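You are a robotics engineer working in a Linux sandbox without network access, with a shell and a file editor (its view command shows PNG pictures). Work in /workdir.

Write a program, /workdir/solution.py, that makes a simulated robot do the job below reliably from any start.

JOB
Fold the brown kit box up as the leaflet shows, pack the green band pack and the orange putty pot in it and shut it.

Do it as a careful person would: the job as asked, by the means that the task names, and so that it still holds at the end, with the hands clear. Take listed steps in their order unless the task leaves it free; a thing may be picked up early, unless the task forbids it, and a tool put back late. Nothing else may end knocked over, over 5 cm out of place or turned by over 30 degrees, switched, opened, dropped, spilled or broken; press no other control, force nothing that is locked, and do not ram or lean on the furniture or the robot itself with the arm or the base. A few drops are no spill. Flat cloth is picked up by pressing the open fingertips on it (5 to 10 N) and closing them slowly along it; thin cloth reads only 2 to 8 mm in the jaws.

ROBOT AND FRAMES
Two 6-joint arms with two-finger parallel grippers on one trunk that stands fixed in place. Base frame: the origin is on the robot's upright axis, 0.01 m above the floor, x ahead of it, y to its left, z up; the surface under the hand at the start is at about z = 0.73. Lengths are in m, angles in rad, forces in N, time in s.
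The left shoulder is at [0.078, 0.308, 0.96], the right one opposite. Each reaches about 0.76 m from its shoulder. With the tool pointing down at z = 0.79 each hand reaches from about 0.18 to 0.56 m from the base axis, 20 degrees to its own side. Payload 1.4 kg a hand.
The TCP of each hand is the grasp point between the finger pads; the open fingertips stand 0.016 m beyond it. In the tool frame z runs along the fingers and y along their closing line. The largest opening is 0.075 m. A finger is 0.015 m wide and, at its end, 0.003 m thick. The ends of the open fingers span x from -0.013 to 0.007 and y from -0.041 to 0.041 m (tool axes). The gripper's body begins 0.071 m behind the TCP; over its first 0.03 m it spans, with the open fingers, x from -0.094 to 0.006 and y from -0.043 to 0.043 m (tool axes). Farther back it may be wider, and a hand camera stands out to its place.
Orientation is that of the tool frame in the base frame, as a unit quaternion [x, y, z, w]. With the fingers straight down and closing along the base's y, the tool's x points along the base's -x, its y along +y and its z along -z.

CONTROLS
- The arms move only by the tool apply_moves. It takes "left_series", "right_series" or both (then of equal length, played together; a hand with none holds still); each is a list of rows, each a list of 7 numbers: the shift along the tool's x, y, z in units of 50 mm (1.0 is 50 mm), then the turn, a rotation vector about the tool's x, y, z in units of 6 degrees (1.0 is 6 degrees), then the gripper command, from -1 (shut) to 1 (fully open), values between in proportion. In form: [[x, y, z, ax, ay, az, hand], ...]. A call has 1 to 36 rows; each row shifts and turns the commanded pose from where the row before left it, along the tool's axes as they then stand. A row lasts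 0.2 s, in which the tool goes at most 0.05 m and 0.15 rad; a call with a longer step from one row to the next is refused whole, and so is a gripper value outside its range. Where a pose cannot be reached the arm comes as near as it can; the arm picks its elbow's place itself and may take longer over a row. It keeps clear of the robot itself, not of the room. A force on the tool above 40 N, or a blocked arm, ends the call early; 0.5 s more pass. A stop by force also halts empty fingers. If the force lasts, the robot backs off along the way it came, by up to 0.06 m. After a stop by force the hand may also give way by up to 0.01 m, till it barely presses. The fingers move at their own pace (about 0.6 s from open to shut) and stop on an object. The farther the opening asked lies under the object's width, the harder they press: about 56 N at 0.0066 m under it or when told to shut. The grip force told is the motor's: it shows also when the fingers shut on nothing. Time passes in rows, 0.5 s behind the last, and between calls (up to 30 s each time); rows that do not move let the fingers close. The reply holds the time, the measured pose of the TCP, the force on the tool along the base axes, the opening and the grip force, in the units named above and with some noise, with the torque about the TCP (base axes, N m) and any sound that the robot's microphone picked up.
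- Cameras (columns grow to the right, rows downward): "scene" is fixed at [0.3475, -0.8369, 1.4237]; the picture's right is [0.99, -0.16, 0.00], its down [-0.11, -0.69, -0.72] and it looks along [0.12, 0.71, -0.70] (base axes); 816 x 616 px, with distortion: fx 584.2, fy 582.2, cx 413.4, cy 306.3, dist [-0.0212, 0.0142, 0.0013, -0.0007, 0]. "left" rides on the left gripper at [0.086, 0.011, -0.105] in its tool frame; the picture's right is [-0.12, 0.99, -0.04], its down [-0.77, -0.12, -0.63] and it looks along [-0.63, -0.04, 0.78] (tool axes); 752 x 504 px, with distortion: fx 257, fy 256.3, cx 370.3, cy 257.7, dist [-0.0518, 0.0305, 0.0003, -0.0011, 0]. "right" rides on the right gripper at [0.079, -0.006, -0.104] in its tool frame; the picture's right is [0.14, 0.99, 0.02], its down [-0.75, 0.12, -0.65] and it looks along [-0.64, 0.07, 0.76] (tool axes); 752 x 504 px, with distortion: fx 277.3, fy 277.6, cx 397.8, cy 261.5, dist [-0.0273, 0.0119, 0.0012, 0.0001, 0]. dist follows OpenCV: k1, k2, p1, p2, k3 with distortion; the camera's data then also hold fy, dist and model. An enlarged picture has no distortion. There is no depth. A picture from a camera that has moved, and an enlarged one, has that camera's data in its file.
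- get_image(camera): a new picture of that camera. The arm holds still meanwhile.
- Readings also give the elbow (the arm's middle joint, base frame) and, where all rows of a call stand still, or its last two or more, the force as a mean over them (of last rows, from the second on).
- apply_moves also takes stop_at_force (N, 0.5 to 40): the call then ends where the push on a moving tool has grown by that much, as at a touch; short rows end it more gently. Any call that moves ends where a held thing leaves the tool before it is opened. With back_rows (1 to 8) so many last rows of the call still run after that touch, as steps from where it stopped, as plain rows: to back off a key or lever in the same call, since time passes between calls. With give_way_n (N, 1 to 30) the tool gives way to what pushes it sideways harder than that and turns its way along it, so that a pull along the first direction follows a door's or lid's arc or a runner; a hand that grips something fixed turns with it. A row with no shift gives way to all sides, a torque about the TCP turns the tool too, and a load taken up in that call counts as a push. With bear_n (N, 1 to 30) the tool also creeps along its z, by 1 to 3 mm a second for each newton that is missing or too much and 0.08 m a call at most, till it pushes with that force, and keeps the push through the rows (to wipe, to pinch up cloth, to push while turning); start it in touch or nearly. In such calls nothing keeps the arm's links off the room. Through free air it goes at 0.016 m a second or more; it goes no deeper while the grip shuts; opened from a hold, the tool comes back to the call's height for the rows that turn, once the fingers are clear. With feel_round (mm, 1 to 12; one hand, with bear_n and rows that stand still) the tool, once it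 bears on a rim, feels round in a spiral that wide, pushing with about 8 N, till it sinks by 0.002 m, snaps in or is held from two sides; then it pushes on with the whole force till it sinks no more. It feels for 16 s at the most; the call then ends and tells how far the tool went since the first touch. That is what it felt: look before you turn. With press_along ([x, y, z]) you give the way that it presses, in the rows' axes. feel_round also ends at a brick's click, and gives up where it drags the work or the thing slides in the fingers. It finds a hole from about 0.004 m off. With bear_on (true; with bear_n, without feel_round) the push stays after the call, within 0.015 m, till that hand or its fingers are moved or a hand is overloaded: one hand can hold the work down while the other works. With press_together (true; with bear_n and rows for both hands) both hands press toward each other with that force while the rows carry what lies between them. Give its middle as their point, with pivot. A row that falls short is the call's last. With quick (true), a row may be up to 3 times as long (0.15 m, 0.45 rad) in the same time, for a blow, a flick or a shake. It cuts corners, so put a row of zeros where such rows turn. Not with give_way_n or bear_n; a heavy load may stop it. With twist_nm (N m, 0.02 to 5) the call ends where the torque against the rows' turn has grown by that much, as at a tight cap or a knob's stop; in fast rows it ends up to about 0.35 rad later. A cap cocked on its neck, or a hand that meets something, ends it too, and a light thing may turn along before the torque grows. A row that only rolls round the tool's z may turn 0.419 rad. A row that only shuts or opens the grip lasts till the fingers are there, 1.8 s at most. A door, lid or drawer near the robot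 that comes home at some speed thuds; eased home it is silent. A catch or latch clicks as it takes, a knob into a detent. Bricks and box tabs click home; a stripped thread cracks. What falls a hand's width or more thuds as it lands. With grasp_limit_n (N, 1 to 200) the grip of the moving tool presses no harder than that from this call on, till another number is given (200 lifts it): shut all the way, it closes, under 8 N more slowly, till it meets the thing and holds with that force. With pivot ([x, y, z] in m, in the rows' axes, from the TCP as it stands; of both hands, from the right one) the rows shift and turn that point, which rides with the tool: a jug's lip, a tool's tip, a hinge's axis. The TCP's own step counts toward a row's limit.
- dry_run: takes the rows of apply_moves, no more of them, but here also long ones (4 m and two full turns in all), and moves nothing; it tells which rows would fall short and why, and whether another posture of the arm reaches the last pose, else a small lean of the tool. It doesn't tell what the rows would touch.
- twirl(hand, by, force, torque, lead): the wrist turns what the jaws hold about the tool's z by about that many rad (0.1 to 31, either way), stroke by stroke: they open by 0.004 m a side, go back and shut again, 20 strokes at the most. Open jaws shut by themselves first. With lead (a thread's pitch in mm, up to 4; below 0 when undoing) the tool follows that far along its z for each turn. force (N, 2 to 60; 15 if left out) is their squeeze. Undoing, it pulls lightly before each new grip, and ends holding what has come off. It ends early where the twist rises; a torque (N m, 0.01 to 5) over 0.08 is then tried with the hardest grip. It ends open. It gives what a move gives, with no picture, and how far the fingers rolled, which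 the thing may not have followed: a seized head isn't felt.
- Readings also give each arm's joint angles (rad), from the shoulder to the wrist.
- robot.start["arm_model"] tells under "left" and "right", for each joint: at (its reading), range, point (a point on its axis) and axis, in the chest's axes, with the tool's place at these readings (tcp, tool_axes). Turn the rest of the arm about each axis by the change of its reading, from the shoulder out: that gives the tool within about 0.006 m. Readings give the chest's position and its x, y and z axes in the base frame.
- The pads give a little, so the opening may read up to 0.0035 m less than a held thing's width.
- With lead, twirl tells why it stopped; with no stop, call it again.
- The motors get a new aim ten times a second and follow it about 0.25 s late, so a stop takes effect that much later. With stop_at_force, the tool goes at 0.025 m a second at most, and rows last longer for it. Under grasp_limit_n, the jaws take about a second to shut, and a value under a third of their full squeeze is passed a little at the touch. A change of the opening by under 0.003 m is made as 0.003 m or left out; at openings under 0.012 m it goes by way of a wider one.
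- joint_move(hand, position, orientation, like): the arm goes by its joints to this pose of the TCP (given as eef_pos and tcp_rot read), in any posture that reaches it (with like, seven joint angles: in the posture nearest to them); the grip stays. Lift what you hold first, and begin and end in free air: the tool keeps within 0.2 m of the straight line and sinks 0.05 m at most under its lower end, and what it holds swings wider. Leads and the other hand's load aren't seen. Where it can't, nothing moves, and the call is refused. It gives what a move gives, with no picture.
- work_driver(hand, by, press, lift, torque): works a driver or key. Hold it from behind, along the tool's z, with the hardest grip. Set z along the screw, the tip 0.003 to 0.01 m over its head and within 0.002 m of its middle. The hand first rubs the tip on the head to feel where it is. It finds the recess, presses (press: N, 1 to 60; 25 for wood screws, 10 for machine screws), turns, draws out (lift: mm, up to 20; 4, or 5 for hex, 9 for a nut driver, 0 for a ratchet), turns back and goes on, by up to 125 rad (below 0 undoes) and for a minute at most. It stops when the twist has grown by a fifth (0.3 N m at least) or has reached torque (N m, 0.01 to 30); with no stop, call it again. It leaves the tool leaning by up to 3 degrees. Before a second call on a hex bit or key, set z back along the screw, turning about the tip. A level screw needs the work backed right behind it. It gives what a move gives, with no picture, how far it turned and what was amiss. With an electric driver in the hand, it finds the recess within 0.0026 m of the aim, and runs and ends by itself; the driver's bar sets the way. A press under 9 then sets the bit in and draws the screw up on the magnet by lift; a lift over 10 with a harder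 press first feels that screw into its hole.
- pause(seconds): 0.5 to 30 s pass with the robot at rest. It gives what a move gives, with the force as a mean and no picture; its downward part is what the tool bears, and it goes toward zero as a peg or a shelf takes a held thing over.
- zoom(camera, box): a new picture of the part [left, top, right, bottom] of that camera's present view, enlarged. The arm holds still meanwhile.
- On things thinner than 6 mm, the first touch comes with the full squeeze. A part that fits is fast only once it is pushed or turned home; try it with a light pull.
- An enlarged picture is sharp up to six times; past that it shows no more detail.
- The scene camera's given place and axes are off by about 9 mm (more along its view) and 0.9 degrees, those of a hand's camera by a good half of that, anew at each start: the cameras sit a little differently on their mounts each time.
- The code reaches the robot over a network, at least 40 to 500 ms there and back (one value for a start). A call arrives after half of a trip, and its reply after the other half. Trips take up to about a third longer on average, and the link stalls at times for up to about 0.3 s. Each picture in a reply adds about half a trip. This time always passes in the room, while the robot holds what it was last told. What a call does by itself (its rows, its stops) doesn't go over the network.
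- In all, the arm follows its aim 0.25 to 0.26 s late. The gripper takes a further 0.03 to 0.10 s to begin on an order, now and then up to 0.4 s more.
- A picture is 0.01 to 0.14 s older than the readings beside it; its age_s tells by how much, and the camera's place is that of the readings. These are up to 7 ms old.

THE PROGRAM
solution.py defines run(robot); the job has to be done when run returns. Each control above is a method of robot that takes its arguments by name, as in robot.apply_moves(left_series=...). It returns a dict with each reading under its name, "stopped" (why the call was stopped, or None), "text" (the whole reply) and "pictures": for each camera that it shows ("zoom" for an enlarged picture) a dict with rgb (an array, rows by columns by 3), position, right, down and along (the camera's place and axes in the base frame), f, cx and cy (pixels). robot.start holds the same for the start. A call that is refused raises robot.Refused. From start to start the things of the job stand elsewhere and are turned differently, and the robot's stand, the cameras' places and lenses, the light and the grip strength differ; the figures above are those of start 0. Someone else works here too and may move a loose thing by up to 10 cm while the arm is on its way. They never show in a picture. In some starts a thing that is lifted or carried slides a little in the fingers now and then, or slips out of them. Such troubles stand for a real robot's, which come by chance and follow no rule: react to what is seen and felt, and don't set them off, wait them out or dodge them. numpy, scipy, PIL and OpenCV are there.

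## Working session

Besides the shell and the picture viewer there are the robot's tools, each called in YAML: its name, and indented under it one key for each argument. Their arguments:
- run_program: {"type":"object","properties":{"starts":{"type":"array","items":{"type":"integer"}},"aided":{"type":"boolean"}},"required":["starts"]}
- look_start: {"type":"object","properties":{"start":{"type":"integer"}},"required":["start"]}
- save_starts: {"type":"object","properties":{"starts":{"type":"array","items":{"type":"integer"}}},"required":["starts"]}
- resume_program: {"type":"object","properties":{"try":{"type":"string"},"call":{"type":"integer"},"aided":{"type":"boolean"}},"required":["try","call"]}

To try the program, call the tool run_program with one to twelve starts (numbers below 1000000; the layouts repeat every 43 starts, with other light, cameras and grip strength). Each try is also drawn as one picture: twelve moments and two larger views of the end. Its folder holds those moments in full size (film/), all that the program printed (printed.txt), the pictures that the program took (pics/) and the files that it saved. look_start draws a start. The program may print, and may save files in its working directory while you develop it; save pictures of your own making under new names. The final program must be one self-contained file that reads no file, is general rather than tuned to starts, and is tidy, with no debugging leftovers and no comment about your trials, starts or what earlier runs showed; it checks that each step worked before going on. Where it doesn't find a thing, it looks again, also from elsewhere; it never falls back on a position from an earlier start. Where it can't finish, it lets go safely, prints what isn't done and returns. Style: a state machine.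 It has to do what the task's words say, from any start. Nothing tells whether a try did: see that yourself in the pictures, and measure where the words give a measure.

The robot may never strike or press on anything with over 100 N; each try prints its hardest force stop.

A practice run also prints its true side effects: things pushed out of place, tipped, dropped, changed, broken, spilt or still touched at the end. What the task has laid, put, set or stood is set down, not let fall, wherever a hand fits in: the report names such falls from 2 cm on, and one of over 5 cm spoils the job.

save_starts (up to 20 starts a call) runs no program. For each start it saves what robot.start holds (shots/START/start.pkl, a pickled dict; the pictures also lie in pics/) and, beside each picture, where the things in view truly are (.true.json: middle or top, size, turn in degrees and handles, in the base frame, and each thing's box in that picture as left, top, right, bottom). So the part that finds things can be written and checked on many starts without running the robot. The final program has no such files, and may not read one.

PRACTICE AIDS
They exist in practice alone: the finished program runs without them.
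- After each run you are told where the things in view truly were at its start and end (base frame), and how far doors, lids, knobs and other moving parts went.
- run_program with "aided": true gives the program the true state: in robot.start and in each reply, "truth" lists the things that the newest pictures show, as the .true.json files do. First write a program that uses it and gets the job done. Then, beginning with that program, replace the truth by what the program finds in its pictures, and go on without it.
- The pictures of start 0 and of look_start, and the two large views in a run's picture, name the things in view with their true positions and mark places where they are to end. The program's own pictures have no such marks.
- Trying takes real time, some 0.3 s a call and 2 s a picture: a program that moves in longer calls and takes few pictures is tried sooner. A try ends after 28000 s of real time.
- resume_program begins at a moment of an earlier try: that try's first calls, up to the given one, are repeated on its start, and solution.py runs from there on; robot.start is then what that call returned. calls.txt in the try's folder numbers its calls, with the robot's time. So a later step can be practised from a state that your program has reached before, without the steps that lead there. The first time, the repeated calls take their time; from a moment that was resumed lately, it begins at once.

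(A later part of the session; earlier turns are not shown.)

run_program:
  starts: [93,87,86,138,149,97,99,100,102,111,114,115]
  aided: true

```text
start 93: the program ran to its end; ended at 1373 s after 374 calls; force stops 0; side effects: none; picture: runs/096_start93/film.png
truly, at the start (base frame, m): brown kit box middle [0.295, -0.149, 0.738], turned 176.0 degrees; green band pack middle [0.514, 0.027, 0.756], turned 102.0 degrees; brown kit box inside top [0.295, -0.15, 0.74], turned 176.0 degrees; orange putty pot middle [0.531, -0.071, 0.759], turned 116.0 degrees; red plug middle [0.212, 0.418, 0.754], turned -95.0 degrees; brown kit box left back ear middle [0.405, -0.264, 0.738], turned to -0.0 degrees (shut 90.0, open 0.0); black plug middle [0.208, 0.387, 0.754], turned 83.0 degrees; blue plug middle [0.215, 0.449, 0.754], turned 83.0 degrees; yellow plug middle [0.205, 0.357, 0.754], turned 83.0 degrees; brown kit box left lid wing middle [0.388, -0.37, 0.739], turned to -0.0 degrees (shut 90.0, open 0.0); green plug middle [0.202, 0.326, 0.754], turned 83.0 degrees; suction unit middle [0.29, 0.227, 0.795], turned 174.0 degrees; brown kit box back wall middle [0.288, -0.257, 0.738], turned to 0.0 degrees (shut 90.0, open 0.0); red lead middle [0.439, 0.393, 0.75]; blue lead middle [0.442, 0.424, 0.75]; black lead middle [0.436, 0.362, 0.75]
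truly, at the end (base frame, m): brown kit box middle [0.332, -0.11, 0.738], turned -177.0 degrees; green band pack middle [0.515, 0.028, 0.756], turned 103.0 degrees; brown kit box inside top [0.333, -0.112, 0.74], turned -177.0 degrees; orange putty pot middle [0.532, -0.07, 0.759], turned 116.0 degrees; blue shorts middle [0.249, -0.584, 0.77], its own corners (two of the hem, then the upper outer ends) [[0.2, -0.565, 0.738], [0.19, -0.689, 0.738], [0.295, -0.716, 0.741], [0.344, -0.576, 0.739]], the middle of its top edge [0.255, -0.664, 0.738], 18% lying open; blue plug middle [0.215, 0.449, 0.754], turned 83.0 degrees; brown kit box lid flap middle [0.347, -0.42, 0.738], turned to 0.0 degrees (shut 90.0, open 0.0); blue lead middle [0.442, 0.424, 0.75]; brown kit box right lid wing middle [0.235, -0.33, 0.738], turned to 0.1 degrees (shut 90.0, open 0.0); brown kit box lid middle [0.342, -0.322, 0.738], turned to 0.0 degrees (shut 90.0, open 0.0); suction unit middle [0.29, 0.227, 0.795], turned 174.0 degrees; electrotherapy board middle [0.429, 0.302, 0.742], turned 174.0 degrees; brown kit box left lid wing middle [0.45, -0.32, 0.738], turned to 0.1 degrees (shut 90.0, open 0.0); brown kit box right back ear middle [0.267, -0.191, 0.771], turned to 92.4 degrees (shut 90.0, open 0.0); brown kit box back wall middle [0.337, -0.219, 0.738], turned to -0.0 degrees (shut 90.0, open 0.0); brown kit box left back ear middle [0.407, -0.184, 0.772], turned to 92.2 degrees (shut 90.0, open 0.0)
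truly, parts that move: brown kit box left back ear turns from 90 (shut) to 0 (open) degrees: -0 at the start, -18.7 to 158.5 on the way, 92.2 at the end; brown kit box left lid wing turns from 90 (shut) to 0 (open) degrees: -0 at the start, -0 to 0.2 on the way, 0.1 at the end; brown kit box back wall turns from 90 (shut) to 0 (open) degrees: 0 at the start, -1.1 to 1 on the way, -0 at the end; brown kit box lid turns from 90 (shut) to 0 (open) degrees: 0.5 at the start, -1.2 to 0.5 on the way, 0 at the end; brown kit box left side turns from 90 (shut) to 0 (open) degrees: -0 at the start, -0 to 142.9 on the way, 74 at the end; brown kit box lid flap turns from 90 (shut) to 0 (open) degrees: 0.1 at the start, -1.3 to 1.9 on the way, 0 at the end; brown kit box right side turns from 90 (shut) to 0 (open) degrees: 0 at the start, 0 to 144.5 on the way, 76.7 at the end; brown kit box front wall turns from 90 (shut) to 0 (open) degrees: 0 at the start, 0 to 2 on the way, 0.1 at the end
Not done: turning the ears in, and all that follows it (the hands have no room for the next step).

start 87: the program ran to its end; ended at 1667 s after 843 calls; force stops 0; side effects: none; picture: runs/096_start87/film.png
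truly, at the start (base frame, m): brown kit box middle [0.369, -0.184, 0.75], turned 178.0 degrees; green band pack middle [0.562, 0.032, 0.768], turned 136.0 degrees; brown kit box inside top [0.369, -0.186, 0.752], turned 178.0 degrees; orange putty pot middle [0.577, -0.098, 0.771], turned 116.0 degrees; blue plug middle [0.243, 0.411, 0.766], turned 87.0 degrees; red plug middle [0.241, 0.38, 0.766], turned -91.0 degrees; black plug middle [0.24, 0.349, 0.766], turned 87.0 degrees; yellow plug middle [0.239, 0.318, 0.766], turned 87.0 degrees; brown kit box back wall middle [0.365, -0.292, 0.75], turned to 0.1 degrees (shut 90.0, open 0.0); brown kit box right side middle [0.251, -0.179, 0.75], turned to 0.0 degrees (shut 90.0, open 0.0); brown kit box right back ear middle [0.247, -0.287, 0.75], turned to 0.0 degrees (shut 90.0, open 0.0); green plug middle [0.238, 0.288, 0.766], turned 87.0 degrees; blue lead middle [0.471, 0.402, 0.762]; suction unit middle [0.333, 0.195, 0.807], turned 178.0 degrees; brown kit box lid middle [0.361, -0.395, 0.751], turned to 0.5 degrees (shut 90.0, open 0.0); red lead middle [0.47, 0.371, 0.762]
truly, at the end (base frame, m): brown kit box middle [0.388, -0.077, 0.75], turned -178.0 degrees; brown kit box inside top [0.388, -0.079, 0.752], turned -178.0 degrees; blue plug middle [0.243, 0.411, 0.766], turned 87.0 degrees; red plug middle [0.241, 0.38, 0.766], turned -91.0 degrees; black plug middle [0.24, 0.349, 0.766], turned 87.0 degrees; blue shorts middle [0.347, -0.619, 0.782], its own corners (two of the hem, then the upper outer ends) [[0.295, -0.602, 0.75], [0.295, -0.727, 0.75], [0.402, -0.747, 0.754], [0.439, -0.602, 0.752]], the middle of its top edge [0.359, -0.699, 0.75], 18% lying open; blue lead middle [0.471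, 0.402, 0.762]; red lead middle [0.47, 0.371, 0.762]; black lead middle [0.469, 0.339, 0.762]; suction unit middle [0.333, 0.195, 0.807], turned 178.0 degrees; yellow lead middle [0.468, 0.309, 0.762]; green lead middle [0.466, 0.278, 0.762]; electrotherapy board middle [0.466, 0.28, 0.754], turned 178.0 degrees; brown kit box right back ear middle [0.329, -0.156, 0.777], turned to 93.9 degrees (shut 90.0, open 0.0); brown kit box back wall middle [0.391, -0.159, 0.777], turned to 89.4 degrees (shut 90.0, open 0.0)
truly, parts that move: brown kit box back wall turns from 90 (shut) to 0 (open) degrees: 0.1 at the start, -3.7 to 90.6 on the way, 89.4 at the end; brown kit box right side turns from 90 (shut) to 0 (open) degrees: 0 at the start, 0 to 137.5 on the way, 90 at the end; brown kit box right back ear turns from 90 (shut) to 0 (open) degrees: 0 at the start, -5.8 to 161.2 on the way, 93.9 at the end; brown kit box lid turns from 90 (shut) to 0 (open) degrees: 0.5 at the start, -1.3 to 93 on the way, 93 at the end; brown kit box front wall turns from 90 (shut) to 0 (open) degrees: -0 at the start, -0 to 95.5 on the way, 89.6 at the end; brown kit box right lid wing turns from 90 (shut) to 0 (open) degrees: -0 at the start, -0 to 163.8 on the way, 95 at the end; brown kit box right front ear turns from 90 (shut) to 0 (open) degrees: -0 at the start, -5.8 to 139.2 on the way, 89.6 at the end; brown kit box left side turns from 90 (shut) to 0 (open) degrees: 0 at the start, 0 to 142.4 on the way, 89.5 at the end

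start 86: the program ran to its end; ended at 1408 s after 726 calls; force stops 1, the hardest at 41 N; side effects: none; picture: runs/096_start86/film.png
truly, at the start (base frame, m): brown kit box middle [0.387, -0.178, 0.75], turned -168.0 degrees; green band pack middle [0.556, 0.026, 0.768], turned 94.0 degrees; brown kit box inside top [0.388, -0.18, 0.752], turned -168.0 degrees; orange putty pot middle [0.591, -0.101, 0.771], turned 96.0 degrees; suction unit middle [0.324, 0.179, 0.807], turned -179.0 degrees; brown kit box back wall middle [0.409, -0.284, 0.75], turned to 0.0 degrees (shut 90.0, open 0.0); brown kit box right back ear middle [0.294, -0.307, 0.75], turned to -0.0 degrees (shut 90.0, open 0.0); brown kit box right side middle [0.272, -0.202, 0.75], turned to -0.0 degrees (shut 90.0, open 0.0); brown kit box inner wall middle [0.354, -0.014, 0.75], turned to 0.0 degrees (shut 90.0, open 0.0); brown kit box wall top middle [0.36, -0.043, 0.75], turned to 0.0 degrees (shut 90.0, open 0.0); brown kit box right front ear middle [0.25, -0.097, 0.75], turned to 0.1 degrees (shut 90.0, open 0.0); green plug middle [0.225, 0.266, 0.766], turned 90.0 degrees; brown kit box front wall middle [0.366, -0.072, 0.75], turned to 0.1 degrees (shut 90.0, open 0.0); brown kit box lid middle [0.43, -0.385, 0.751], turned to 0.4 degrees (shut 90.0, open 0.0); brown kit box right lid wing middle [0.326, -0.41, 0.751], turned to -0.0 degrees (shut 90.0, open 0.0); brown kit box left back ear middle [0.525, -0.26, 0.75], turned to -0.0 degrees (shut 90.0, open 0.0)
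truly, at the end (base frame, m): brown kit box middle [0.37, 0.013, 0.75], turned -167.0 degrees; green band pack middle [0.556, 0.026, 0.768], turned 94.0 degrees; orange putty pot middle [0.591, -0.101, 0.771], turned 96.0 degrees; blue plug middle [0.223, 0.39, 0.766], turned 90.0 degrees; red plug middle [0.224, 0.359, 0.766], turned -88.0 degrees; blue shorts middle [0.376, -0.625, 0.781], its own corners (two of the hem, then the upper outer ends) [[0.325, -0.617, 0.75], [0.333, -0.737, 0.75], [0.442, -0.748, 0.754], [0.466, -0.599, 0.752]], the middle of its top edge [0.396, -0.704, 0.75], 19% lying open; blue lead middle [0.452, 0.393, 0.762]; brown kit box lid flap middle [0.44, -0.289, 0.75], turned to 0.2 degrees (shut 90.0, open 0.0); brown kit box right lid wing middle [0.314, -0.22, 0.75], turned to 0.4 degrees (shut 90.0, open 0.0); suction unit middle [0.324, 0.179, 0.807], turned -179.0 degrees; electrotherapy board middle [0.453, 0.27, 0.754], turned -179.0 degrees; brown kit box lid middle [0.418, -0.193, 0.75], turned to 0.0 degrees (shut 90.0, open 0.0); brown kit box left lid wing middle [0.5, -0.177, 0.77], turned to 100.5 degrees (shut 90.0, open 0.0)
truly, parts that move: brown kit box back wall turns from 90 (shut) to 0 (open) degrees: 0 at the start, -1.6 to 1 on the way, -0 at the end; brown kit box right back ear turns from 90 (shut) to 0 (open) degrees: -0 at the start, -10.1 to 154.1 on the way, 90.1 at the end; brown kit box right side turns from 90 (shut) to 0 (open) degrees: -0 at the start, -0 to 139.5 on the way, 89.6 at the end; brown kit box inner wall turns from 90 (shut) to 0 (open) degrees: 0 at the start, 0 to 114.3 on the way, 96 at the end; brown kit box wall top turns from 90 (shut) to 0 (open) degrees: 0 at the start, -0.1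 to 84.4 on the way, 83.2 at the end; brown kit box right front ear turns from 90 (shut) to 0 (open) degrees: 0.1 at the start, -10.1 to 134 on the way, 89.6 at the end; brown kit box front wall turns from 90 (shut) to 0 (open) degrees: 0.1 at the start, 0 to 93.4 on the way, 89.5 at the end; brown kit box lid turns from 90 (shut) to 0 (open) degrees: 0.4 at the start, -0 to 0.5 on the way, 0 at the end
Not done: creasing the lid's wings and flap, and all that follows it (the near wing panel does not lift).

start 138: the program ran to its end; ended at 2088 s after 888 calls; force stops 0; side effects: none; picture: runs/096_start138/film.png
truly, at the start (base frame, m): brown kit box middle [0.403, -0.193, 0.737], turned -178.0 degrees; green band pack middle [0.657, 0.011, 0.754], turned -90.0 degrees; brown kit box inside top [0.403, -0.195, 0.738], turned -178.0 degrees; orange putty pot middle [0.635, -0.112, 0.757], turned -140.0 degrees; blue plug middle [0.31, 0.4, 0.752], turned 86.0 degrees; red plug middle [0.308, 0.369, 0.752], turned -92.0 degrees; black plug middle [0.307, 0.338, 0.752], turned 86.0 degrees; yellow plug middle [0.305, 0.307, 0.752], turned 86.0 degrees; blue lead middle [0.538, 0.387, 0.748]; green plug middle [0.303, 0.276, 0.752], turned 86.0 degrees; red lead middle [0.537, 0.356, 0.748]; brown kit box right back ear middle [0.288, -0.304, 0.737], turned to -0.0 degrees (shut 90.0, open 0.0); black lead middle [0.535, 0.324, 0.748]; brown kit box right side middle [0.284, -0.197, 0.737], turned to 0.0 degrees (shut 90.0, open 0.0); yellow lead middle [0.534, 0.294, 0.748]; brown kit box back wall middle [0.406, -0.302, 0.737], turned to 0.0 degrees (shut 90.0, open 0.0)
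truly, at the end (base frame, m): brown kit box middle [0.387, -0.097, 0.737], turned -177.0 degrees; brown kit box inside top [0.387, -0.099, 0.738], turned -177.0 degrees; blue plug middle [0.31, 0.4, 0.752], turned 86.0 degrees; red plug middle [0.308, 0.369, 0.752], turned -92.0 degrees; black plug middle [0.307, 0.338, 0.752], turned 86.0 degrees; yellow plug middle [0.305, 0.307, 0.752], turned 86.0 degrees; blue shorts middle [0.402, -0.625, 0.767], its own corners (two of the hem, then the upper outer ends) [[0.353, -0.605, 0.736], [0.345, -0.736, 0.737], [0.451, -0.758, 0.74], [0.495, -0.618, 0.738]], the middle of its top edge [0.409, -0.706, 0.737], 19% lying open; green plug middle [0.303, 0.276, 0.752], turned 86.0 degrees; brown kit box right back ear middle [0.33, -0.179, 0.763], turned to 89.5 degrees (shut 90.0, open 0.0); blue lead middle [0.538, 0.387, 0.748]; suction unit middle [0.397, 0.183, 0.794], turned 177.0 degrees; red lead middle [0.537, 0.356, 0.748]; brown kit box back wall middle [0.392, -0.179, 0.763], turned to 87.8 degrees (shut 90.0, open 0.0); black lead middle [0.535, 0.324, 0.748]; yellow lead middle [0.534, 0.294, 0.748]; green lead middle [0.531, 0.263, 0.748]
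truly, parts that move: brown kit box right back ear turns from 90 (shut) to 0 (open) degrees: -0 at the start, -27.8 to 158.2 on the way, 89.5 at the end; brown kit box right side turns from 90 (shut) to 0 (open) degrees: 0 at the start, 0 to 146.2 on the way, 89.9 at the end; brown kit box back wall turns from 90 (shut) to 0 (open) degrees: 0 at the start, -1.5 to 90.6 on the way, 87.8 at the end; brown kit box right lid wing turns from 90 (shut) to 0 (open) degrees: -0 at the start, -0 to 162.2 on the way, 94.5 at the end; brown kit box lid turns from 90 (shut) to 0 (open) degrees: 0.5 at the start, -3.2 to 94.7 on the way, 94.7 at the end; brown kit box right front ear turns from 90 (shut) to 0 (open) degrees: 0 at the start, -27.8 to 141.7 on the way, 89.6 at the end; brown kit box front wall turns from 90 (shut) to 0 (open) degrees: 0 at the start, 0 to 92.5 on the way, 89.6 at the end; brown kit box left side turns from 90 (shut) to 0 (open) degrees: -0 at the start, -0 to 138.8 on the way, 89.7 at the end

start 149: the program ran to its end; ended at 1710 s after 817 calls; force stops 0; side effects: none; picture: runs/096_start149/film.png
truly, at the start (base frame, m): brown kit box middle [0.463, -0.063, 0.75], turned -180.0 degrees; green band pack middle [0.707, 0.067, 0.767], turned -116.0 degrees; brown kit box inside top [0.463, -0.065, 0.751], turned -180.0 degrees; orange putty pot middle [0.655, -0.039, 0.77], turned -157.0 degrees; brown kit box right back ear middle [0.345, -0.171, 0.75], turned to 0.0 degrees (shut 90.0, open 0.0); brown kit box right lid wing middle [0.355, -0.278, 0.75], turned to 0.0 degrees (shut 90.0, open 0.0); brown kit box right front ear middle [0.345, 0.044, 0.75], turned to -0.0 degrees (shut 90.0, open 0.0);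 brown kit box back wall middle [0.463, -0.171, 0.75], turned to -0.0 degrees (shut 90.0, open 0.0); brown kit box right side middle [0.345, -0.063, 0.75], turned to 0.0 degrees (shut 90.0, open 0.0); brown kit box lid middle [0.463, -0.274, 0.75], turned to 0.0 degrees (shut 90.0, open 0.0); suction unit middle [0.483, 0.254, 0.807], turned 174.0 degrees; brown kit box inner wall middle [0.463, 0.104, 0.75], turned to -0.0 degrees (shut 90.0, open 0.0); brown kit box wall top middle [0.463, 0.075, 0.75], turned to -0.0 degrees (shut 90.0, open 0.0); brown kit box front wall middle [0.463, 0.045, 0.75], turned to -0.0 degrees (shut 90.0, open 0.0); green plug middle [0.393, 0.352, 0.765], turned 84.0 degrees; brown kit box lid flap middle [0.463, -0.373, 0.75], turned to 0.0 degrees (shut 90.0, open 0.0)
truly, at the end (base frame, m): brown kit box middle [0.389, -0.032, 0.75], turned -177.0 degrees; red plug middle [0.403, 0.444, 0.765], turned -95.0 degrees; blue plug middle [0.406, 0.475, 0.765], turned 83.0 degrees; black plug middle [0.4, 0.414, 0.765], turned 83.0 degrees; yellow plug middle [0.397, 0.383, 0.765], turned 83.0 degrees; green plug middle [0.393, 0.352, 0.765], turned 84.0 degrees; blue shorts middle [0.443, -0.551, 0.781], its own corners (two of the hem, then the upper outer ends) [[0.393, -0.537, 0.75], [0.387, -0.656, 0.75], [0.494, -0.681, 0.753], [0.535, -0.535, 0.752]], the middle of its top edge [0.453, -0.631, 0.75], 19% lying open; suction unit middle [0.483, 0.254, 0.807], turned 174.0 degrees; blue lead middle [0.634, 0.452, 0.761]; red lead middle [0.631, 0.421, 0.761]; brown kit box right back ear middle [0.332, -0.113, 0.776], turned to 90.5 degrees (shut 90.0, open 0.0)
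truly, parts that move: brown kit box right back ear turns from 90 (shut) to 0 (open) degrees: 0 at the start, -21.4 to 172 on the way, 90.5 at the end; brown kit box right lid wing turns from 90 (shut) to 0 (open) degrees: 0 at the start, 0 to 160.4 on the way, 92.9 at the end; brown kit box right front ear turns from 90 (shut) to 0 (open) degrees: -0 at the start, -21.4 to 139.1 on the way, 89.6 at the end; brown kit box back wall turns from 90 (shut) to 0 (open) degrees: -0 at the start, -1.5 to 90.8 on the way, 87.8 at the end; brown kit box right side turns from 90 (shut) to 0 (open) degrees: 0 at the start, 0 to 143.9 on the way, 90.3 at the end; brown kit box lid turns from 90 (shut) to 0 (open) degrees: 0 at the start, -0.5 to 94.6 on the way, 94.6 at the end; brown kit box inner wall turns from 90 (shut) to 0 (open) degrees: -0 at the start, -0 to 108.5 on the way, 90.3 at the end; brown kit box wall top turns from 90 (shut) to 0 (open) degrees: -0 at the start, -0.3 to 90.5 on the way, 89 at the end

start 97: the program ran to its end; ended at 1660 s after 761 calls; force stops 0; side effects: none; picture: runs/096_start97/film.png
truly, at the start (base frame, m): brown kit box middle [0.347, -0.08, 0.747], turned 164.0 degrees; green band pack middle [0.606, 0.036, 0.764], turned 111.0 degrees; brown kit box inside top [0.346, -0.082, 0.748], turned 164.0 degrees; orange putty pot middle [0.574, -0.08, 0.767], turned -146.0 degrees; brown kit box right front ear middle [0.263, 0.056, 0.747], turned to -0.0 degrees (shut 90.0, open 0.0); suction unit middle [0.38, 0.219, 0.804], turned 174.0 degrees; brown kit box wall top middle [0.385, 0.053, 0.747], turned to -0.0 degrees (shut 90.0, open 0.0); brown kit box back wall middle [0.317, -0.184, 0.747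], turned to -0.0 degrees (shut 90.0, open 0.0); brown kit box front wall middle [0.377, 0.024, 0.747], turned to -0.0 degrees (shut 90.0, open 0.0); brown kit box inner wall middle [0.393, 0.081, 0.747], turned to -0.0 degrees (shut 90.0, open 0.0); brown kit box right side middle [0.233, -0.048, 0.747], turned to -0.0 degrees (shut 90.0, open 0.0); brown kit box right back ear middle [0.204, -0.151, 0.747], turned to 0.0 degrees (shut 90.0, open 0.0); brown kit box lid middle [0.289, -0.283, 0.747], turned to 0.0 degrees (shut 90.0, open 0.0); brown kit box left back ear middle [0.431, -0.216, 0.747], turned to 0.0 degrees (shut 90.0, open 0.0); brown kit box left side middle [0.461, -0.113, 0.747], turned to 0.0 degrees (shut 90.0, open 0.0); brown kit box right lid wing middle [0.185, -0.257, 0.747], turned to 0.0 degrees (shut 90.0, open 0.0)
truly, at the end (base frame, m): brown kit box middle [0.396, -0.056, 0.747], turned -177.0 degrees; brown kit box inside top [0.397, -0.058, 0.748], turned -177.0 degrees; blue plug middle [0.304, 0.44, 0.762], turned 83.0 degrees; red plug middle [0.3, 0.409, 0.762], turned -95.0 degrees; black plug middle [0.297, 0.379, 0.762], turned 83.0 degrees; blue shorts middle [0.339, -0.586, 0.778], its own corners (two of the hem, then the upper outer ends) [[0.289, -0.572, 0.747], [0.283, -0.691, 0.747], [0.39, -0.716, 0.75], [0.431, -0.57, 0.748]], the middle of its top edge [0.349, -0.666, 0.747], 19% lying open; suction unit middle [0.38, 0.219, 0.804], turned 174.0 degrees; blue lead middle [0.531, 0.417, 0.758]; red lead middle [0.528, 0.385, 0.758]; black lead middle [0.525, 0.354, 0.758]; electrotherapy board middle [0.518, 0.295, 0.75], turned 174.0 degrees; brown kit box right back ear middle [0.338, -0.137, 0.773], turned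 to 91.2 degrees (shut 90.0, open 0.0); brown kit box back wall middle [0.401, -0.139, 0.774], turned to 87.9 degrees (shut 90.0, open 0.0)
truly, parts that move: brown kit box right front ear turns from 90 (shut) to 0 (open) degrees: -0 at the start, -27.9 to 124.5 on the way, 89.6 at the end; brown kit box wall top turns from 90 (shut) to 0 (open) degrees: -0 at the start, -0 to 83.1 on the way, 81.1 at the end; brown kit box back wall turns from 90 (shut) to 0 (open) degrees: -0 at the start, -1.9 to 90.6 on the way, 87.9 at the end; brown kit box front wall turns from 90 (shut) to 0 (open) degrees: -0 at the start, -0 to 93.6 on the way, 89.5 at the end; brown kit box inner wall turns from 90 (shut) to 0 (open) degrees: -0 at the start, -0 to 118.1 on the way, 98.1 at the end; brown kit box right side turns from 90 (shut) to 0 (open) degrees: -0 at the start, -0 to 146.7 on the way, 90.4 at the end; brown kit box right back ear turns from 90 (shut) to 0 (open) degrees: 0 at the start, -27.9 to 163.1 on the way, 91.2 at the end; brown kit box lid turns from 90 (shut) to 0 (open) degrees: 0 at the start, -0.1 to 94.6 on the way, 94.6 at the end

start 99: the program ran to its end; ended at 1503 s after 768 calls; force stops 0; side effects: none; picture: runs/096_start99/film.png
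truly, at the start (base frame, m): brown kit box middle [0.397, -0.136, 0.732], turned 145.0 degrees; green band pack middle [0.637, 0.04, 0.749], turned -50.0 degrees; brown kit box inside top [0.396, -0.137, 0.733], turned 145.0 degrees; orange putty pot middle [0.635, -0.067, 0.752], turned -7.0 degrees; brown kit box back wall middle [0.335, -0.225, 0.732], turned to -0.0 degrees (shut 90.0, open 0.0); brown kit box lid middle [0.277, -0.31, 0.732], turned to -0.0 degrees (shut 90.0, open 0.0); brown kit box right back ear middle [0.239, -0.157, 0.732], turned to 0.0 degrees (shut 90.0, open 0.0); blue plug middle [0.256, 0.432, 0.747], turned 90.0 degrees; red plug middle [0.256, 0.401, 0.747], turned -88.0 degrees; brown kit box left back ear middle [0.433, -0.291, 0.732], turned to 0.0 degrees (shut 90.0, open 0.0); black plug middle [0.257, 0.37, 0.747], turned 90.0 degrees; brown kit box right lid wing middle [0.186, -0.251, 0.732], turned to 0.0 degrees (shut 90.0, open 0.0); yellow plug middle [0.257, 0.339, 0.747], turned 90.0 degrees; brown kit box left lid wing middle [0.363, -0.373, 0.732], turned to 0.0 degrees (shut 90.0, open 0.0); brown kit box right side middle [0.299, -0.069, 0.732], turned to 0.0 degrees (shut 90.0, open 0.0); green plug middle [0.258, 0.308, 0.747], turned 91.0 degrees
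truly, at the end (base frame, m): brown kit box middle [0.39, -0.048, 0.732], turned 175.0 degrees; blue plug middle [0.256, 0.432, 0.747], turned 90.0 degrees; red plug middle [0.256, 0.401, 0.747], turned -88.0 degrees; blue shorts middle [0.415, -0.582, 0.763], its own corners (two of the hem, then the upper outer ends) [[0.364, -0.574, 0.731], [0.372, -0.694, 0.732], [0.481, -0.705, 0.735], [0.504, -0.555, 0.733]], the middle of its top edge [0.434, -0.66, 0.732], 19% lying open; blue lead middle [0.484, 0.436, 0.743]; red lead middle [0.485, 0.405, 0.743]; suction unit middle [0.358, 0.222, 0.789], turned -179.0 degrees; black lead middle [0.486, 0.373, 0.743]; electrotherapy board middle [0.486, 0.314, 0.735], turned -179.0 degrees; brown kit box back wall middle [0.382, -0.13, 0.758], turned to 88.0 degrees (shut 90.0, open 0.0)
truly, parts that move: brown kit box back wall turns from 90 (shut) to 0 (open) degrees: -0 at the start, -1.4 to 91 on the way, 88 at the end; brown kit box lid turns from 90 (shut) to 0 (open) degrees: -0 at the start, -0 to 94.5 on the way, 94.5 at the end; brown kit box right back ear turns from 90 (shut) to 0 (open) degrees: 0 at the start, -19.2 to 169.9 on the way, 92.3 at the end; brown kit box left back ear turns from 90 (shut) to 0 (open) degrees: 0 at the start, -20.5 to 162.9 on the way, 92.4 at the end; brown kit box right lid wing turns from 90 (shut) to 0 (open) degrees: 0 at the start, 0 to 167.6 on the way, 97.4 at the end; brown kit box left lid wing turns from 90 (shut) to 0 (open) degrees: 0 at the start, 0 to 166 on the way, 98.9 at the end; brown kit box right side turns from 90 (shut) to 0 (open) degrees: 0 at the start, 0 to 143.1 on the way, 90 at the end; brown kit box left side turns from 90 (shut) to 0 (open)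 degrees: -0 at the start, -0 to 143.5 on the way, 89.8 at the end

start 100: the program ran to its end; ended at 1937 s after 923 calls; force stops 0; side effects: none; picture: runs/096_start100/film.png
truly, at the start (base frame, m): brown kit box middle [0.313, -0.18, 0.732], turned -178.0 degrees; green band pack middle [0.55, -0.056, 0.749], turned -134.0 degrees; brown kit box inside top [0.313, -0.181, 0.733], turned -178.0 degrees; orange putty pot middle [0.532, -0.176, 0.752], turned -48.0 degrees; brown kit box left back ear middle [0.435, -0.283, 0.732], turned to 0.0 degrees (shut 90.0, open 0.0); blue lead middle [0.467, 0.343, 0.743]; brown kit box back wall middle [0.317, -0.288, 0.732], turned to -0.0 degrees (shut 90.0, open 0.0); brown kit box left lid wing middle [0.427, -0.391, 0.732], turned to 0.0 degrees (shut 90.0, open 0.0); red lead middle [0.466, 0.311, 0.743]; brown kit box lid middle [0.32, -0.391, 0.732], turned to 0.0 degrees (shut 90.0, open 0.0); black lead middle [0.465, 0.279, 0.743]; blue plug middle [0.239, 0.351, 0.747], turned 87.0 degrees; brown kit box left side middle [0.431, -0.176, 0.732], turned to 0.0 degrees (shut 90.0, open 0.0); red plug middle [0.237, 0.32, 0.747], turned -91.0 degrees; yellow lead middle [0.464, 0.249, 0.743]; black plug middle [0.236, 0.289, 0.747], turned 87.0 degrees
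truly, at the end (base frame, m): brown kit box middle [0.395, -0.137, 0.732], turned -175.0 degrees; blue plug middle [0.239, 0.351, 0.747], turned 87.0 degrees; red plug middle [0.237, 0.32, 0.747], turned -91.0 degrees; black plug middle [0.236, 0.289, 0.747], turned 87.0 degrees; blue shorts middle [0.342, -0.671, 0.763], its own corners (two of the hem, then the upper outer ends) [[0.291, -0.66, 0.731], [0.293, -0.779, 0.731], [0.401, -0.797, 0.735], [0.432, -0.648, 0.733]], the middle of its top edge [0.357, -0.75, 0.731], 19% lying open; blue lead middle [0.467, 0.343, 0.743]; brown kit box right back ear middle [0.341, -0.221, 0.758], turned to 89.5 degrees (shut 90.0, open 0.0); red lead middle [0.466, 0.311, 0.743]; brown kit box back wall middle [0.403, -0.219, 0.758], turned to 87.8 degrees (shut 90.0, open 0.0); black lead middle [0.465, 0.279, 0.743]; yellow lead middle [0.464, 0.249, 0.743]; brown kit box right lid wing middle [0.31, -0.149, 0.761], turned to 93.2 degrees (shut 90.0, open 0.0); brown kit box right side middle [0.304, -0.145, 0.758], turned to 90.0 degrees (shut 90.0, open 0.0); suction unit middle [0.329, 0.135, 0.789], turned 178.0 degrees; green lead middle [0.462, 0.218, 0.743]; brown kit box lid middle [0.396, -0.144, 0.782], turned to 94.3 degrees (shut 90.0, open 0.0)
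truly, parts that move: brown kit box left back ear turns from 90 (shut) to 0 (open) degrees: 0 at the start, -9.3 to 163 on the way, 89.5 at the end; brown kit box back wall turns from 90 (shut) to 0 (open) degrees: -0 at the start, -2.2 to 90.5 on the way, 87.8 at the end; brown kit box left lid wing turns from 90 (shut) to 0 (open) degrees: 0 at the start, 0 to 159.6 on the way, 94.9 at the end; brown kit box lid turns from 90 (shut) to 0 (open) degrees: 0 at the start, -0.6 to 94.3 on the way, 94.3 at the end; brown kit box left side turns from 90 (shut) to 0 (open) degrees: 0 at the start, 0 to 139.1 on the way, 89.7 at the end; brown kit box lid flap turns from 90 (shut) to 0 (open) degrees: 0 at the start, 0 to 120.8 on the way, 85.5 at the end; brown kit box right back ear turns from 90 (shut) to 0 (open) degrees: 0 at the start, -31.8 to 153.7 on the way, 89.5 at the end; brown kit box right lid wing turns from 90 (shut) to 0 (open) degrees: 0 at the start, 0 to 161 on the way, 93.2 at the end

start 102: the program ran to its end; ended at 1762 s after 849 calls; force stops 0; side effects: none; picture: runs/096_start102/film.png
truly, at the start (base frame, m): brown kit box middle [0.294, -0.101, 0.75], turned 175.0 degrees; green band pack middle [0.536, 0.025, 0.767], turned -74.0 degrees; brown kit box inside top [0.294, -0.102, 0.751], turned 175.0 degrees; orange putty pot middle [0.528, -0.076, 0.77], turned -15.0 degrees; red plug middle [0.211, 0.414, 0.765], turned -95.0 degrees; blue plug middle [0.214, 0.445, 0.765], turned 83.0 degrees; black plug middle [0.208, 0.383, 0.765], turned 83.0 degrees; brown kit box lid middle [0.274, -0.311, 0.75], turned to 0.0 degrees (shut 90.0, open 0.0); yellow plug middle [0.205, 0.352, 0.765], turned 83.0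 degrees; brown kit box left lid wing middle [0.381, -0.324, 0.75], turned to 0.0 degrees (shut 90.0, open 0.0); green plug middle [0.202, 0.321, 0.765], turned 84.0 degrees; brown kit box back wall middle [0.284, -0.208, 0.75], turned to -0.0 degrees (shut 90.0, open 0.0); brown kit box lid flap middle [0.265, -0.409, 0.75], turned to 0.0 degrees (shut 90.0, open 0.0); suction unit middle [0.291, 0.224, 0.807], turned 174.0 degrees; brown kit box left back ear middle [0.401, -0.219, 0.75], turned to 0.0 degrees (shut 90.0, open 0.0); brown kit box right lid wing middle [0.167, -0.304, 0.75], turned to 0.0 degrees (shut 90.0, open 0.0)
truly, at the end (base frame, m): brown kit box middle [0.368, -0.069, 0.75], turned -176.0 degrees; blue plug middle [0.214, 0.445, 0.765], turned 83.0 degrees; red plug middle [0.211, 0.414, 0.765], turned -95.0 degrees; blue shorts middle [0.256, -0.581, 0.781], its own corners (two of the hem, then the upper outer ends) [[0.206, -0.568, 0.749], [0.201, -0.687, 0.75], [0.307, -0.711, 0.753], [0.347, -0.564, 0.751]], the middle of its top edge [0.266, -0.661, 0.75], 19% lying open; blue lead middle [0.441, 0.423, 0.761]; red lead middle [0.439, 0.391, 0.761]; black lead middle [0.436, 0.36, 0.761]; suction unit middle [0.291, 0.224, 0.807], turned 174.0 degrees; yellow lead middle [0.433, 0.33, 0.761]; green lead middle [0.429, 0.299, 0.761]; electrotherapy board middle [0.43, 0.301, 0.753], turned 174.0 degrees; brown kit box right back ear middle [0.311, -0.151, 0.776], turned to 90.5 degrees (shut 90.0, open 0.0); brown kit box back wall middle [0.373, -0.151, 0.776], turned to 88.8 degrees (shut 90.0, open 0.0); brown kit box left back ear middle [0.435, -0.143, 0.776], turned to 89.5 degrees (shut 90.0, open 0.0)
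truly, parts that move: brown kit box lid turns from 90 (shut) to 0 (open) degrees: 0 at the start, -0.2 to 93.7 on the way, 93.7 at the end; brown kit box left lid wing turns from 90 (shut) to 0 (open) degrees: 0 at the start, 0 to 160.4 on the way, 94.2 at the end; brown kit box back wall turns from 90 (shut) to 0 (open) degrees: -0 at the start, -1.2 to 90.5 on the way, 88.8 at the end; brown kit box lid flap turns from 90 (shut) to 0 (open) degrees: 0 at the start, 0 to 124.1 on the way, 86.3 at the end; brown kit box left back ear turns from 90 (shut) to 0 (open) degrees: 0 at the start, -14.7 to 157.8 on the way, 89.5 at the end; brown kit box right lid wing turns from 90 (shut) to 0 (open) degrees: 0 at the start, 0 to 156.9 on the way, 91.7 at the end; brown kit box left side turns from 90 (shut) to 0 (open) degrees: 0 at the start, 0 to 141.8 on the way, 89.6 at the end; brown kit box right side turns from 90 (shut) to 0 (open) degrees: 0 at the start, 0 to 146.7 on the way, 90 at the end

start 111: the program ran to its end; ended at 2245 s after 1011 calls; force stops 0; side effects: none; picture: runs/096_start111/film.png
truly, at the start (base frame, m): brown kit box middle [0.261, -0.173, 0.741], turned -174.0 degrees; green band pack middle [0.525, -0.002, 0.759], turned 107.0 degrees; brown kit box inside top [0.261, -0.175, 0.743], turned -174.0 degrees; orange putty pot middle [0.513, -0.126, 0.762], turned 170.0 degrees; brown kit box left back ear middle [0.39, -0.267, 0.741], turned to 0.0 degrees (shut 90.0, open 0.0); blue plug middle [0.211, 0.384, 0.757], turned 84.0 degrees; red plug middle [0.208, 0.353, 0.757], turned -94.0 degrees; brown kit box left lid wing middle [0.391, -0.375, 0.741], turned to 0.0 degrees (shut 90.0, open 0.0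); black plug middle [0.206, 0.322, 0.757], turned 84.0 degrees; yellow plug middle [0.203, 0.291, 0.757], turned 84.0 degrees; blue lead middle [0.439, 0.363, 0.753]; red lead middle [0.436, 0.332, 0.753]; brown kit box back wall middle [0.273, -0.281, 0.741], turned to -0.0 degrees (shut 90.0, open 0.0); black lead middle [0.434, 0.3, 0.753]; green plug middle [0.2, 0.26, 0.757], turned 84.0 degrees; brown kit box lid middle [0.284, -0.383, 0.741], turned to 0.0 degrees (shut 90.0, open 0.0)
truly, at the end (base frame, m): brown kit box middle [0.376, -0.136, 0.741], turned -176.0 degrees; blue plug middle [0.211, 0.384, 0.757], turned 84.0 degrees; blue shorts middle [0.26, -0.642, 0.773], its own corners (two of the hem, then the upper outer ends) [[0.21, -0.629, 0.741], [0.205, -0.748, 0.741], [0.312, -0.771, 0.745], [0.351, -0.625, 0.743]], the middle of its top edge [0.271, -0.722, 0.741], 19% lying open; blue lead middle [0.439, 0.363, 0.753]; red lead middle [0.436, 0.332, 0.753]; brown kit box right back ear middle [0.32, -0.219, 0.768], turned to 89.6 degrees (shut 90.0, open 0.0); brown kit box back wall middle [0.383, -0.218, 0.768], turned to 87.8 degrees (shut 90.0, open 0.0); suction unit middle [0.29, 0.163, 0.798], turned 175.0 degrees; electrotherapy board middle [0.428, 0.241, 0.745], turned 175.0 degrees; brown kit box right lid wing middle [0.292, -0.147, 0.771], turned to 95.6 degrees (shut 90.0, open 0.0); brown kit box lid middle [0.377, -0.143, 0.791], turned to 94.6 degrees (shut 90.0, open 0.0); brown kit box right side middle [0.285, -0.143, 0.768], turned to 89.7 degrees (shut 90.0, open 0.0); brown kit box left lid wing middle [0.46, -0.134, 0.771], turned to 98.5 degrees (shut 90.0, open 0.0)
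truly, parts that move: brown kit box left back ear turns from 90 (shut) to 0 (open) degrees: 0 at the start, -21 to 162 on the way, 89.6 at the end; brown kit box left lid wing turns from 90 (shut) to 0 (open) degrees: 0 at the start, 0 to 165.8 on the way, 98.5 at the end; brown kit box back wall turns from 90 (shut) to 0 (open) degrees: -0 at the start, -1.9 to 90.5 on the way, 87.8 at the end; brown kit box lid turns from 90 (shut) to 0 (open) degrees: 0 at the start, -0.3 to 94.6 on the way, 94.6 at the end; brown kit box left side turns from 90 (shut) to 0 (open) degrees: 0 at the start, 0 to 143.8 on the way, 89.7 at the end; brown kit box lid flap turns from 90 (shut) to 0 (open) degrees: 0 at the start, 0 to 120.8 on the way, 85.1 at the end; brown kit box right lid wing turns from 90 (shut) to 0 (open) degrees: 0 at the start, 0 to 162.8 on the way, 95.6 at the end; brown kit box front wall turns from 90 (shut) to 0 (open) degrees: -0 at the start, -0.6 to 91.6 on the way, 89.5 at the end

start 114: the program ran to its end; ended at 2065 s after 907 calls; force stops 1, the hardest at 40 N; side effects: none; picture: runs/096_start114/film.png
truly, at the start (base frame, m): brown kit box middle [0.424, -0.189, 0.741], turned -158.0 degrees; green band pack middle [0.622, 0.021, 0.759], turned -71.0 degrees; brown kit box inside top [0.425, -0.191, 0.743], turned -158.0 degrees; orange putty pot middle [0.665, -0.077, 0.762], turned 67.0 degrees; blue plug middle [0.264, 0.346, 0.757], turned 92.0 degrees; red plug middle [0.266, 0.315, 0.757], turned -86.0 degrees; black plug middle [0.268, 0.284, 0.757], turned 92.0 degrees; brown kit box right back ear middle [0.355, -0.333, 0.741], turned to 0.0 degrees (shut 90.0, open 0.0); yellow plug middle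 [0.269, 0.253, 0.757], turned 92.0 degrees; brown kit box right side middle [0.314, -0.234, 0.741], turned to 0.0 degrees (shut 90.0, open 0.0); brown kit box back wall middle [0.465, -0.29, 0.741], turned to -0.0 degrees (shut 90.0, open 0.0); green plug middle [0.271, 0.223, 0.757], turned 93.0 degrees; brown kit box right lid wing middle [0.405, -0.429, 0.741], turned to 0.0 degrees (shut 90.0, open 0.0); blue lead middle [0.492, 0.359, 0.753]; red lead middle [0.495, 0.328, 0.753]; brown kit box right front ear middle [0.274, -0.134, 0.741], turned to -0.0 degrees (shut 90.0, open 0.0)
truly, at the end (base frame, m): brown kit box middle [0.39, -0.147, 0.741], turned -177.0 degrees; brown kit box right back ear middle [0.332, -0.228, 0.768], turned to 89.5 degrees (shut 90.0, open 0.0); blue lead middle [0.492, 0.359, 0.753]; blue shorts middle [0.462, -0.661, 0.773], its own corners (two of the hem, then the upper outer ends) [[0.411, -0.655, 0.741], [0.424, -0.774, 0.741], [0.532, -0.781, 0.745], [0.55, -0.631, 0.743]], the middle of its top edge [0.485, -0.739, 0.741], 19% lying open; brown kit box back wall middle [0.394, -0.229, 0.768], turned to 87.8 degrees (shut 90.0, open 0.0); red lead middle [0.495, 0.328, 0.753]; black lead middle [0.497, 0.296, 0.753]; brown kit box right lid wing middle [0.305, -0.156, 0.77], turned to 93.9 degrees (shut 90.0, open 0.0); yellow lead middle [0.498, 0.266, 0.753]; brown kit box right side middle [0.299, -0.152, 0.768], turned to 89.7 degrees (shut 90.0, open 0.0); brown kit box lid middle [0.39, -0.154, 0.791], turned to 94.7 degrees (shut 90.0, open 0.0); suction unit middle [0.374, 0.14, 0.798], turned -177.0 degrees; green lead middle [0.499, 0.235, 0.753]; electrotherapy board middle [0.499, 0.237, 0.745], turned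 -177.0 degrees
truly, parts that move: brown kit box right back ear turns from 90 (shut) to 0 (open) degrees: 0 at the start, -27.5 to 158.9 on the way, 89.5 at the end; brown kit box right side turns from 90 (shut) to 0 (open) degrees: 0 at the start, 0 to 146.1 on the way, 89.7 at the end; brown kit box back wall turns from 90 (shut) to 0 (open) degrees: -0 at the start, -2.2 to 90.6 on the way, 87.8 at the end; brown kit box right lid wing turns from 90 (shut) to 0 (open) degrees: 0 at the start, 0 to 161.6 on the way, 93.9 at the end; brown kit box right front ear turns from 90 (shut) to 0 (open) degrees: -0 at the start, -27.5 to 119.4 on the way, 89.6 at the end; brown kit box lid turns from 90 (shut) to 0 (open) degrees: 0 at the start, -0.8 to 94.7 on the way, 94.7 at the end; brown kit box front wall turns from 90 (shut) to 0 (open) degrees: -0 at the start, -0.1 to 94.3 on the way, 89.5 at the end; brown kit box left back ear turns from 90 (shut) to 0 (open) degrees: 0 at the start, -9.8 to 164.4 on the way, 89.5 at the end

start 115: the program ran to its end; ended at 1399 s after 709 calls; force stops 0; side effects: none; picture: runs/096_start115/film.png
truly, at the start (base frame, m): brown kit box middle [0.336, -0.217, 0.733], turned 165.0 degrees; green band pack middle [0.573, 0.031, 0.751], turned 79.0 degrees; brown kit box inside top [0.336, -0.219, 0.735], turned 165.0 degrees; orange putty pot middle [0.536, -0.083, 0.754], turned -72.0 degrees; blue lead middle [0.422, 0.387, 0.744]; red lead middle [0.424, 0.356, 0.744]; black lead middle [0.425, 0.324, 0.744]; brown kit box back wall middle [0.308, -0.322, 0.733], turned to -0.0 degrees (shut 90.0, open 0.0); brown kit box right side middle [0.222, -0.187, 0.733], turned to 0.0 degrees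 (shut 90.0, open 0.0); yellow lead middle [0.426, 0.294, 0.744]; brown kit box front wall middle [0.365, -0.113, 0.733], turned to -0.0 degrees (shut 90.0, open 0.0); brown kit box left side middle [0.451, -0.248, 0.733], turned to 0.0 degrees (shut 90.0, open 0.0); brown kit box right back ear middle [0.194, -0.291, 0.733], turned to 0.0 degrees (shut 90.0, open 0.0); green lead middle [0.426, 0.263, 0.744]; brown kit box left back ear middle [0.422, -0.352, 0.733], turned to 0.0 degrees (shut 90.0, open 0.0); brown kit box wall top middle [0.372, -0.084, 0.733], turned to -0.0 degrees (shut 90.0, open 0.0)
truly, at the end (base frame, m): brown kit box middle [0.389, -0.104, 0.733], turned -177.0 degrees; blue shorts middle [0.364, -0.632, 0.764], its own corners (two of the hem, then the upper outer ends) [[0.312, -0.625, 0.733], [0.322, -0.744, 0.733], [0.431, -0.754, 0.736], [0.452, -0.604, 0.735]], the middle of its top edge [0.384, -0.71, 0.733], 19% lying open; blue lead middle [0.422, 0.387, 0.744]; red lead middle [0.424, 0.356, 0.744]; black lead middle [0.425, 0.324, 0.744]; yellow lead middle [0.426, 0.294, 0.744]; green lead middle [0.426, 0.263, 0.744]; electrotherapy board middle [0.426, 0.265, 0.737], turned -179.0 degrees; suction unit middle [0.298, 0.171, 0.79], turned -179.0 degrees; brown kit box right back ear middle [0.33, -0.185, 0.76], turned to 89.5 degrees (shut 90.0, open 0.0); brown kit box back wall middle [0.392, -0.187, 0.76], turned to 87.8 degrees (shut 90.0, open 0.0); brown kit box right lid wing middle [0.303, -0.113, 0.762], turned to 92.8 degrees (shut 90.0, open 0.0); brown kit box right side middle [0.297, -0.108, 0.76], turned to 89.9 degrees (shut 90.0, open 0.0); brown kit box lid middle [0.389, -0.111, 0.783], turned to 94.7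 degrees (shut 90.0, open 0.0)
truly, parts that move: brown kit box back wall turns from 90 (shut) to 0 (open) degrees: -0 at the start, -1.4 to 90.6 on the way, 87.8 at the end; brown kit box right side turns from 90 (shut) to 0 (open) degrees: 0 at the start, 0 to 145.3 on the way, 89.9 at the end; brown kit box front wall turns from 90 (shut) to 0 (open) degrees: -0 at the start, -0 to 91.4 on the way, 89.5 at the end; brown kit box left side turns from 90 (shut) to 0 (open) degrees: 0 at the start, 0 to 143.4 on the way, 89.7 at the end; brown kit box right back ear turns from 90 (shut) to 0 (open) degrees: 0 at the start, -25 to 157.1 on the way, 89.5 at the end; brown kit box left back ear turns from 90 (shut) to 0 (open) degrees: 0 at the start, -19.7 to 160.4 on the way, 89.7 at the end; brown kit box wall top turns from 90 (shut) to 0 (open) degrees: -0 at the start, -0 to 87.6 on the way, 84.4 at the end; brown kit box right front ear turns from 90 (shut) to 0 (open) degrees: -0 at the start, -25.1 to 129.3 on the way, 89.6 at the end
```

```bash
cd /workdir && ./S 096 2>&1 | cut -c1-520; echo; awk -F'[# ]' '$2>=170' runs/096_start93/log.txt | grep -v " draw \| item \|Peer\|drive\| tip \|felt" | cut -c1-190 | head -70
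```

```text
86 sides@21 uncover@85 [#90 right hand's way is barred] sides@101 ears@158 front@313 back_ears@428 wings@435 [#658 a move was cut short] Not done: creasing the lid's wings and flap, and all that follows it (the near wing panel does not lift).
87 sides@21 uncover@71 sides@103 ears@190 front@297 back_ears@440 wings@446 back@680 pack@740 shut@782 check@826 None@835 
93 sides@21 uncover@88 sides@121 ears@200 [#290 hands have no room for next step] [#301 hands have no room for next step] [#309 hands have no room for next step] [#317 hands have no room for next step] [#325 hands have no room for next step] [#333 hands have no room for next step] [#341 hands have no room for next step] [#349 hands have no room for next step] [#357 hands have no room for next step] [#365 hands have no room for next step] [#373 hands have no room for next step] Not done: turning the ears in, and all
97 sides@20 ears@125 front@256 back_ears@377 wings@383 back@574 pack@637 [#664 green band pack is no longer where it wa] shut@700 check@745 None@753 
99 sides@21 ears@157 front@290 back_ears@410 wings@416 back@612 pack@671 shut@714 check@752 None@760 
100 sides@21 ears@199 front@358 [#447 finger has slipped off inner wall] back_ears@524 wings@531 back@767 pack@826 shut@866 check@905 None@915 
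102 sides@21 ears@160 front@287 back_ears@402 wings@409 back@678 pack@747 shut@797 check@831 None@841 
111 sides@21 bring_out@21 sides@36 ears@209 front@385 back_ears@536 wings@543 back@838 pack@906 shut@952 check@989 None@999 
114 sides@21 ears@140 [#225 left arm finds no free way] front@269 back_ears@405 wings@412 back@663 pack@728 shut@842 check@879 None@889 
115 sides@21 ears@139 front@260 back_ears@379 wings@386 back@532 pack@593 shut@649 check@691 None@701 
138 sides@21 uncover@87 sides@118 uncover@118 sides@149 ears@225 front@326 back_ears@441 wings@448 back@617 pack@674 [#755 green band pack has slipped out of jaws] [#791 fingertips met nothing] shut@834 check@870 None@880 
149 sides@19 ears@190 front@303 back_ears@423 wings@429 back@617 pack@678 shut@765 check@801 None@809 

#172 fit l 0.89 [ 364. -108.] 18 d [-7.  2. -0.] 1  
#181 fit r 0.83 [ 364. -105.] 18 d [-7.  5. -0.] 1  
#184 lowered 0
#200 fit r 0.78 [ 367. -105.] 20 d [-7.  4. -0.] 1  near=86/86 nfe=-11~7/-10 nbe=-10/-10
#200 CK sides t465
#200 CK ears t465
#200 stand [337. -99.   8.] 16.1 2
#200 roomiest 16.5 1 Grip right far at0 f-1 p-0 g0
#206 fit r 0.65 [ 368. -104.] 20 d [-6.  5. -0.] 1  
#211 fit rs 0.89 [ 335. -102.] 9 d [-9.  3. -0.] 1  
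#211 planned Tuck right far at0 f1 p-3 t-0 l-9 g40 Hold left [ 14. 157.] lean [ 4. -2.] x [-0.9 -0.5]
#214 fit l 0.89 [ 336. -102.] 9 d [-8.  3. -1.] 1  
#222 fit r 0.81 [ 336. -104.] 9 d [-8.  1. -1.] 1  
#225 lowered 3
#238 fit lr 0.84 [ 337. -103.] 9 d [-7.  2. -1.] 1  fbe=93/92
#238 CK ears t555
#238 stand [ 337. -103.    9.] 7.8 2
#238 planned Tuck right near at0 f-1 p-8 t0 l-9 g40 Hold left [ 14. 157.] lean [ 4. -2.] x [-0.9 -0.5]
#240 fit r 0.86 [ 338. -102.] 9 d [-6.  3. -1.] 1  
#243 lowered 0
#256 fit lr 0.87 [ 338. -102.] 9 d [-6.  3. -1.] 1  nbe=93/92
#256 CK ears t592
#256 stand [ 338. -102.    9.] -3.6 2
#256 stand [ 338. -112.    7.] -1.4 2
#256 stand [ 326. -105.    2.] 6.6 2
#256 roomiest 15.6 1 Grip right far at0 f-1 p1 g0
#261 fit r 0.79 [ 336. -101.] 9 d [-8.  4. -1.] 1  
#266 fit rs 0.82 [ 324. -106.] 3 d [-7.  4. -1.] 1  far=86/85
#266 planned Tuck left far at0 f-1 p-9 t-20 l-9 g40 Hold right [  12. -200.] lean [ 0. -0.] x [-0.2 -1. ]
#268 fit r 0.88 [ 324. -107.] 3 d [-7.  3. -1.] 1  
#276 fit l 0.63 [ 324. -107.] 3 d [-7.  3. -1.] 1  
#279 lowered 2
#290 fit lr 0.87 [ 323. -105.] 3 d [-8.  5. -0.] 1  ffe=83/82
#290 CK ears t684
#290 stand [343. -93.   8.] -12.5 3
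#290 stand [335. -89.   5.] -14.7 3
#290 stand [351. -94.  13.] -14.6 2
#290 stand [ 350. -114.    9.] -7.8 3
#290 stand [335. -95.   4.] -13.8 2
#290 stand [ 353. -146.    6.] -6.6 2
#290 stand [337. -60.   8.] -60.0 2
#290 stand [316. -87.  -3.] -60.0 3
#290 stand [ 366. -117.   19.] -15.2 2
#290 TROUBLE the hands have no room for the next step
#301 fit lr 0.87 [ 326. -108.] 4 d [-6.  2.  0.] 1  
#301 stand [ 349. -113.    8.] -7.5 2
#301 stand [333. -95.   4.] -13.1 2
#301 stand [ 352. -107.   11.] -10.7 2
#301 stand [ 353. -115.    9.] -8.1 4
#301 stand [334. -94.   4.] -13.3 2
#301 stand [ 356. -142.    8.] -9.7 3
#301 stand [334. -59.   7.] -60.0 2
#301 stand [312. -86.  -4.] -17.2 2
#301 stand [ 361. -104.   18.] -18.1 2
#301 TROUBLE the hands have no room for the next step
#309 fit lr 0.88 [ 326. -110.] 4 d [-6.  0. -0.] 1  
#309 stand [342. -94.   7.] -12.3 2
#309 stand [ 345. -113.    7.] -8.3 3
#309 stand [ 351. -107.   11.] -10.4 2
#309 stand [ 357. -119.   11.] -13.4 2
#309 stand [335. -95.   5.] -13.1 2
#309 stand [ 348. -130.    6.] -4.7 2
#309 stand [338. -77.   7.] -16.0 2
#309 stand [316. -87.  -2.] -16.6 3
#309 stand [ 366. -117.   19.] -13.6 2
#309 TROUBLE the hands have no room for the next step
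#317 fit lr 0.84 [ 326. -110.] 3 d [-6. -0.  0.] 0  
#317 stand [ 344. -101.    8.] -11.7 2
#317 stand [317. -90.  -2.] -15.7 3
#317 stand [ 352. -107.   11.] -11.7 2
```

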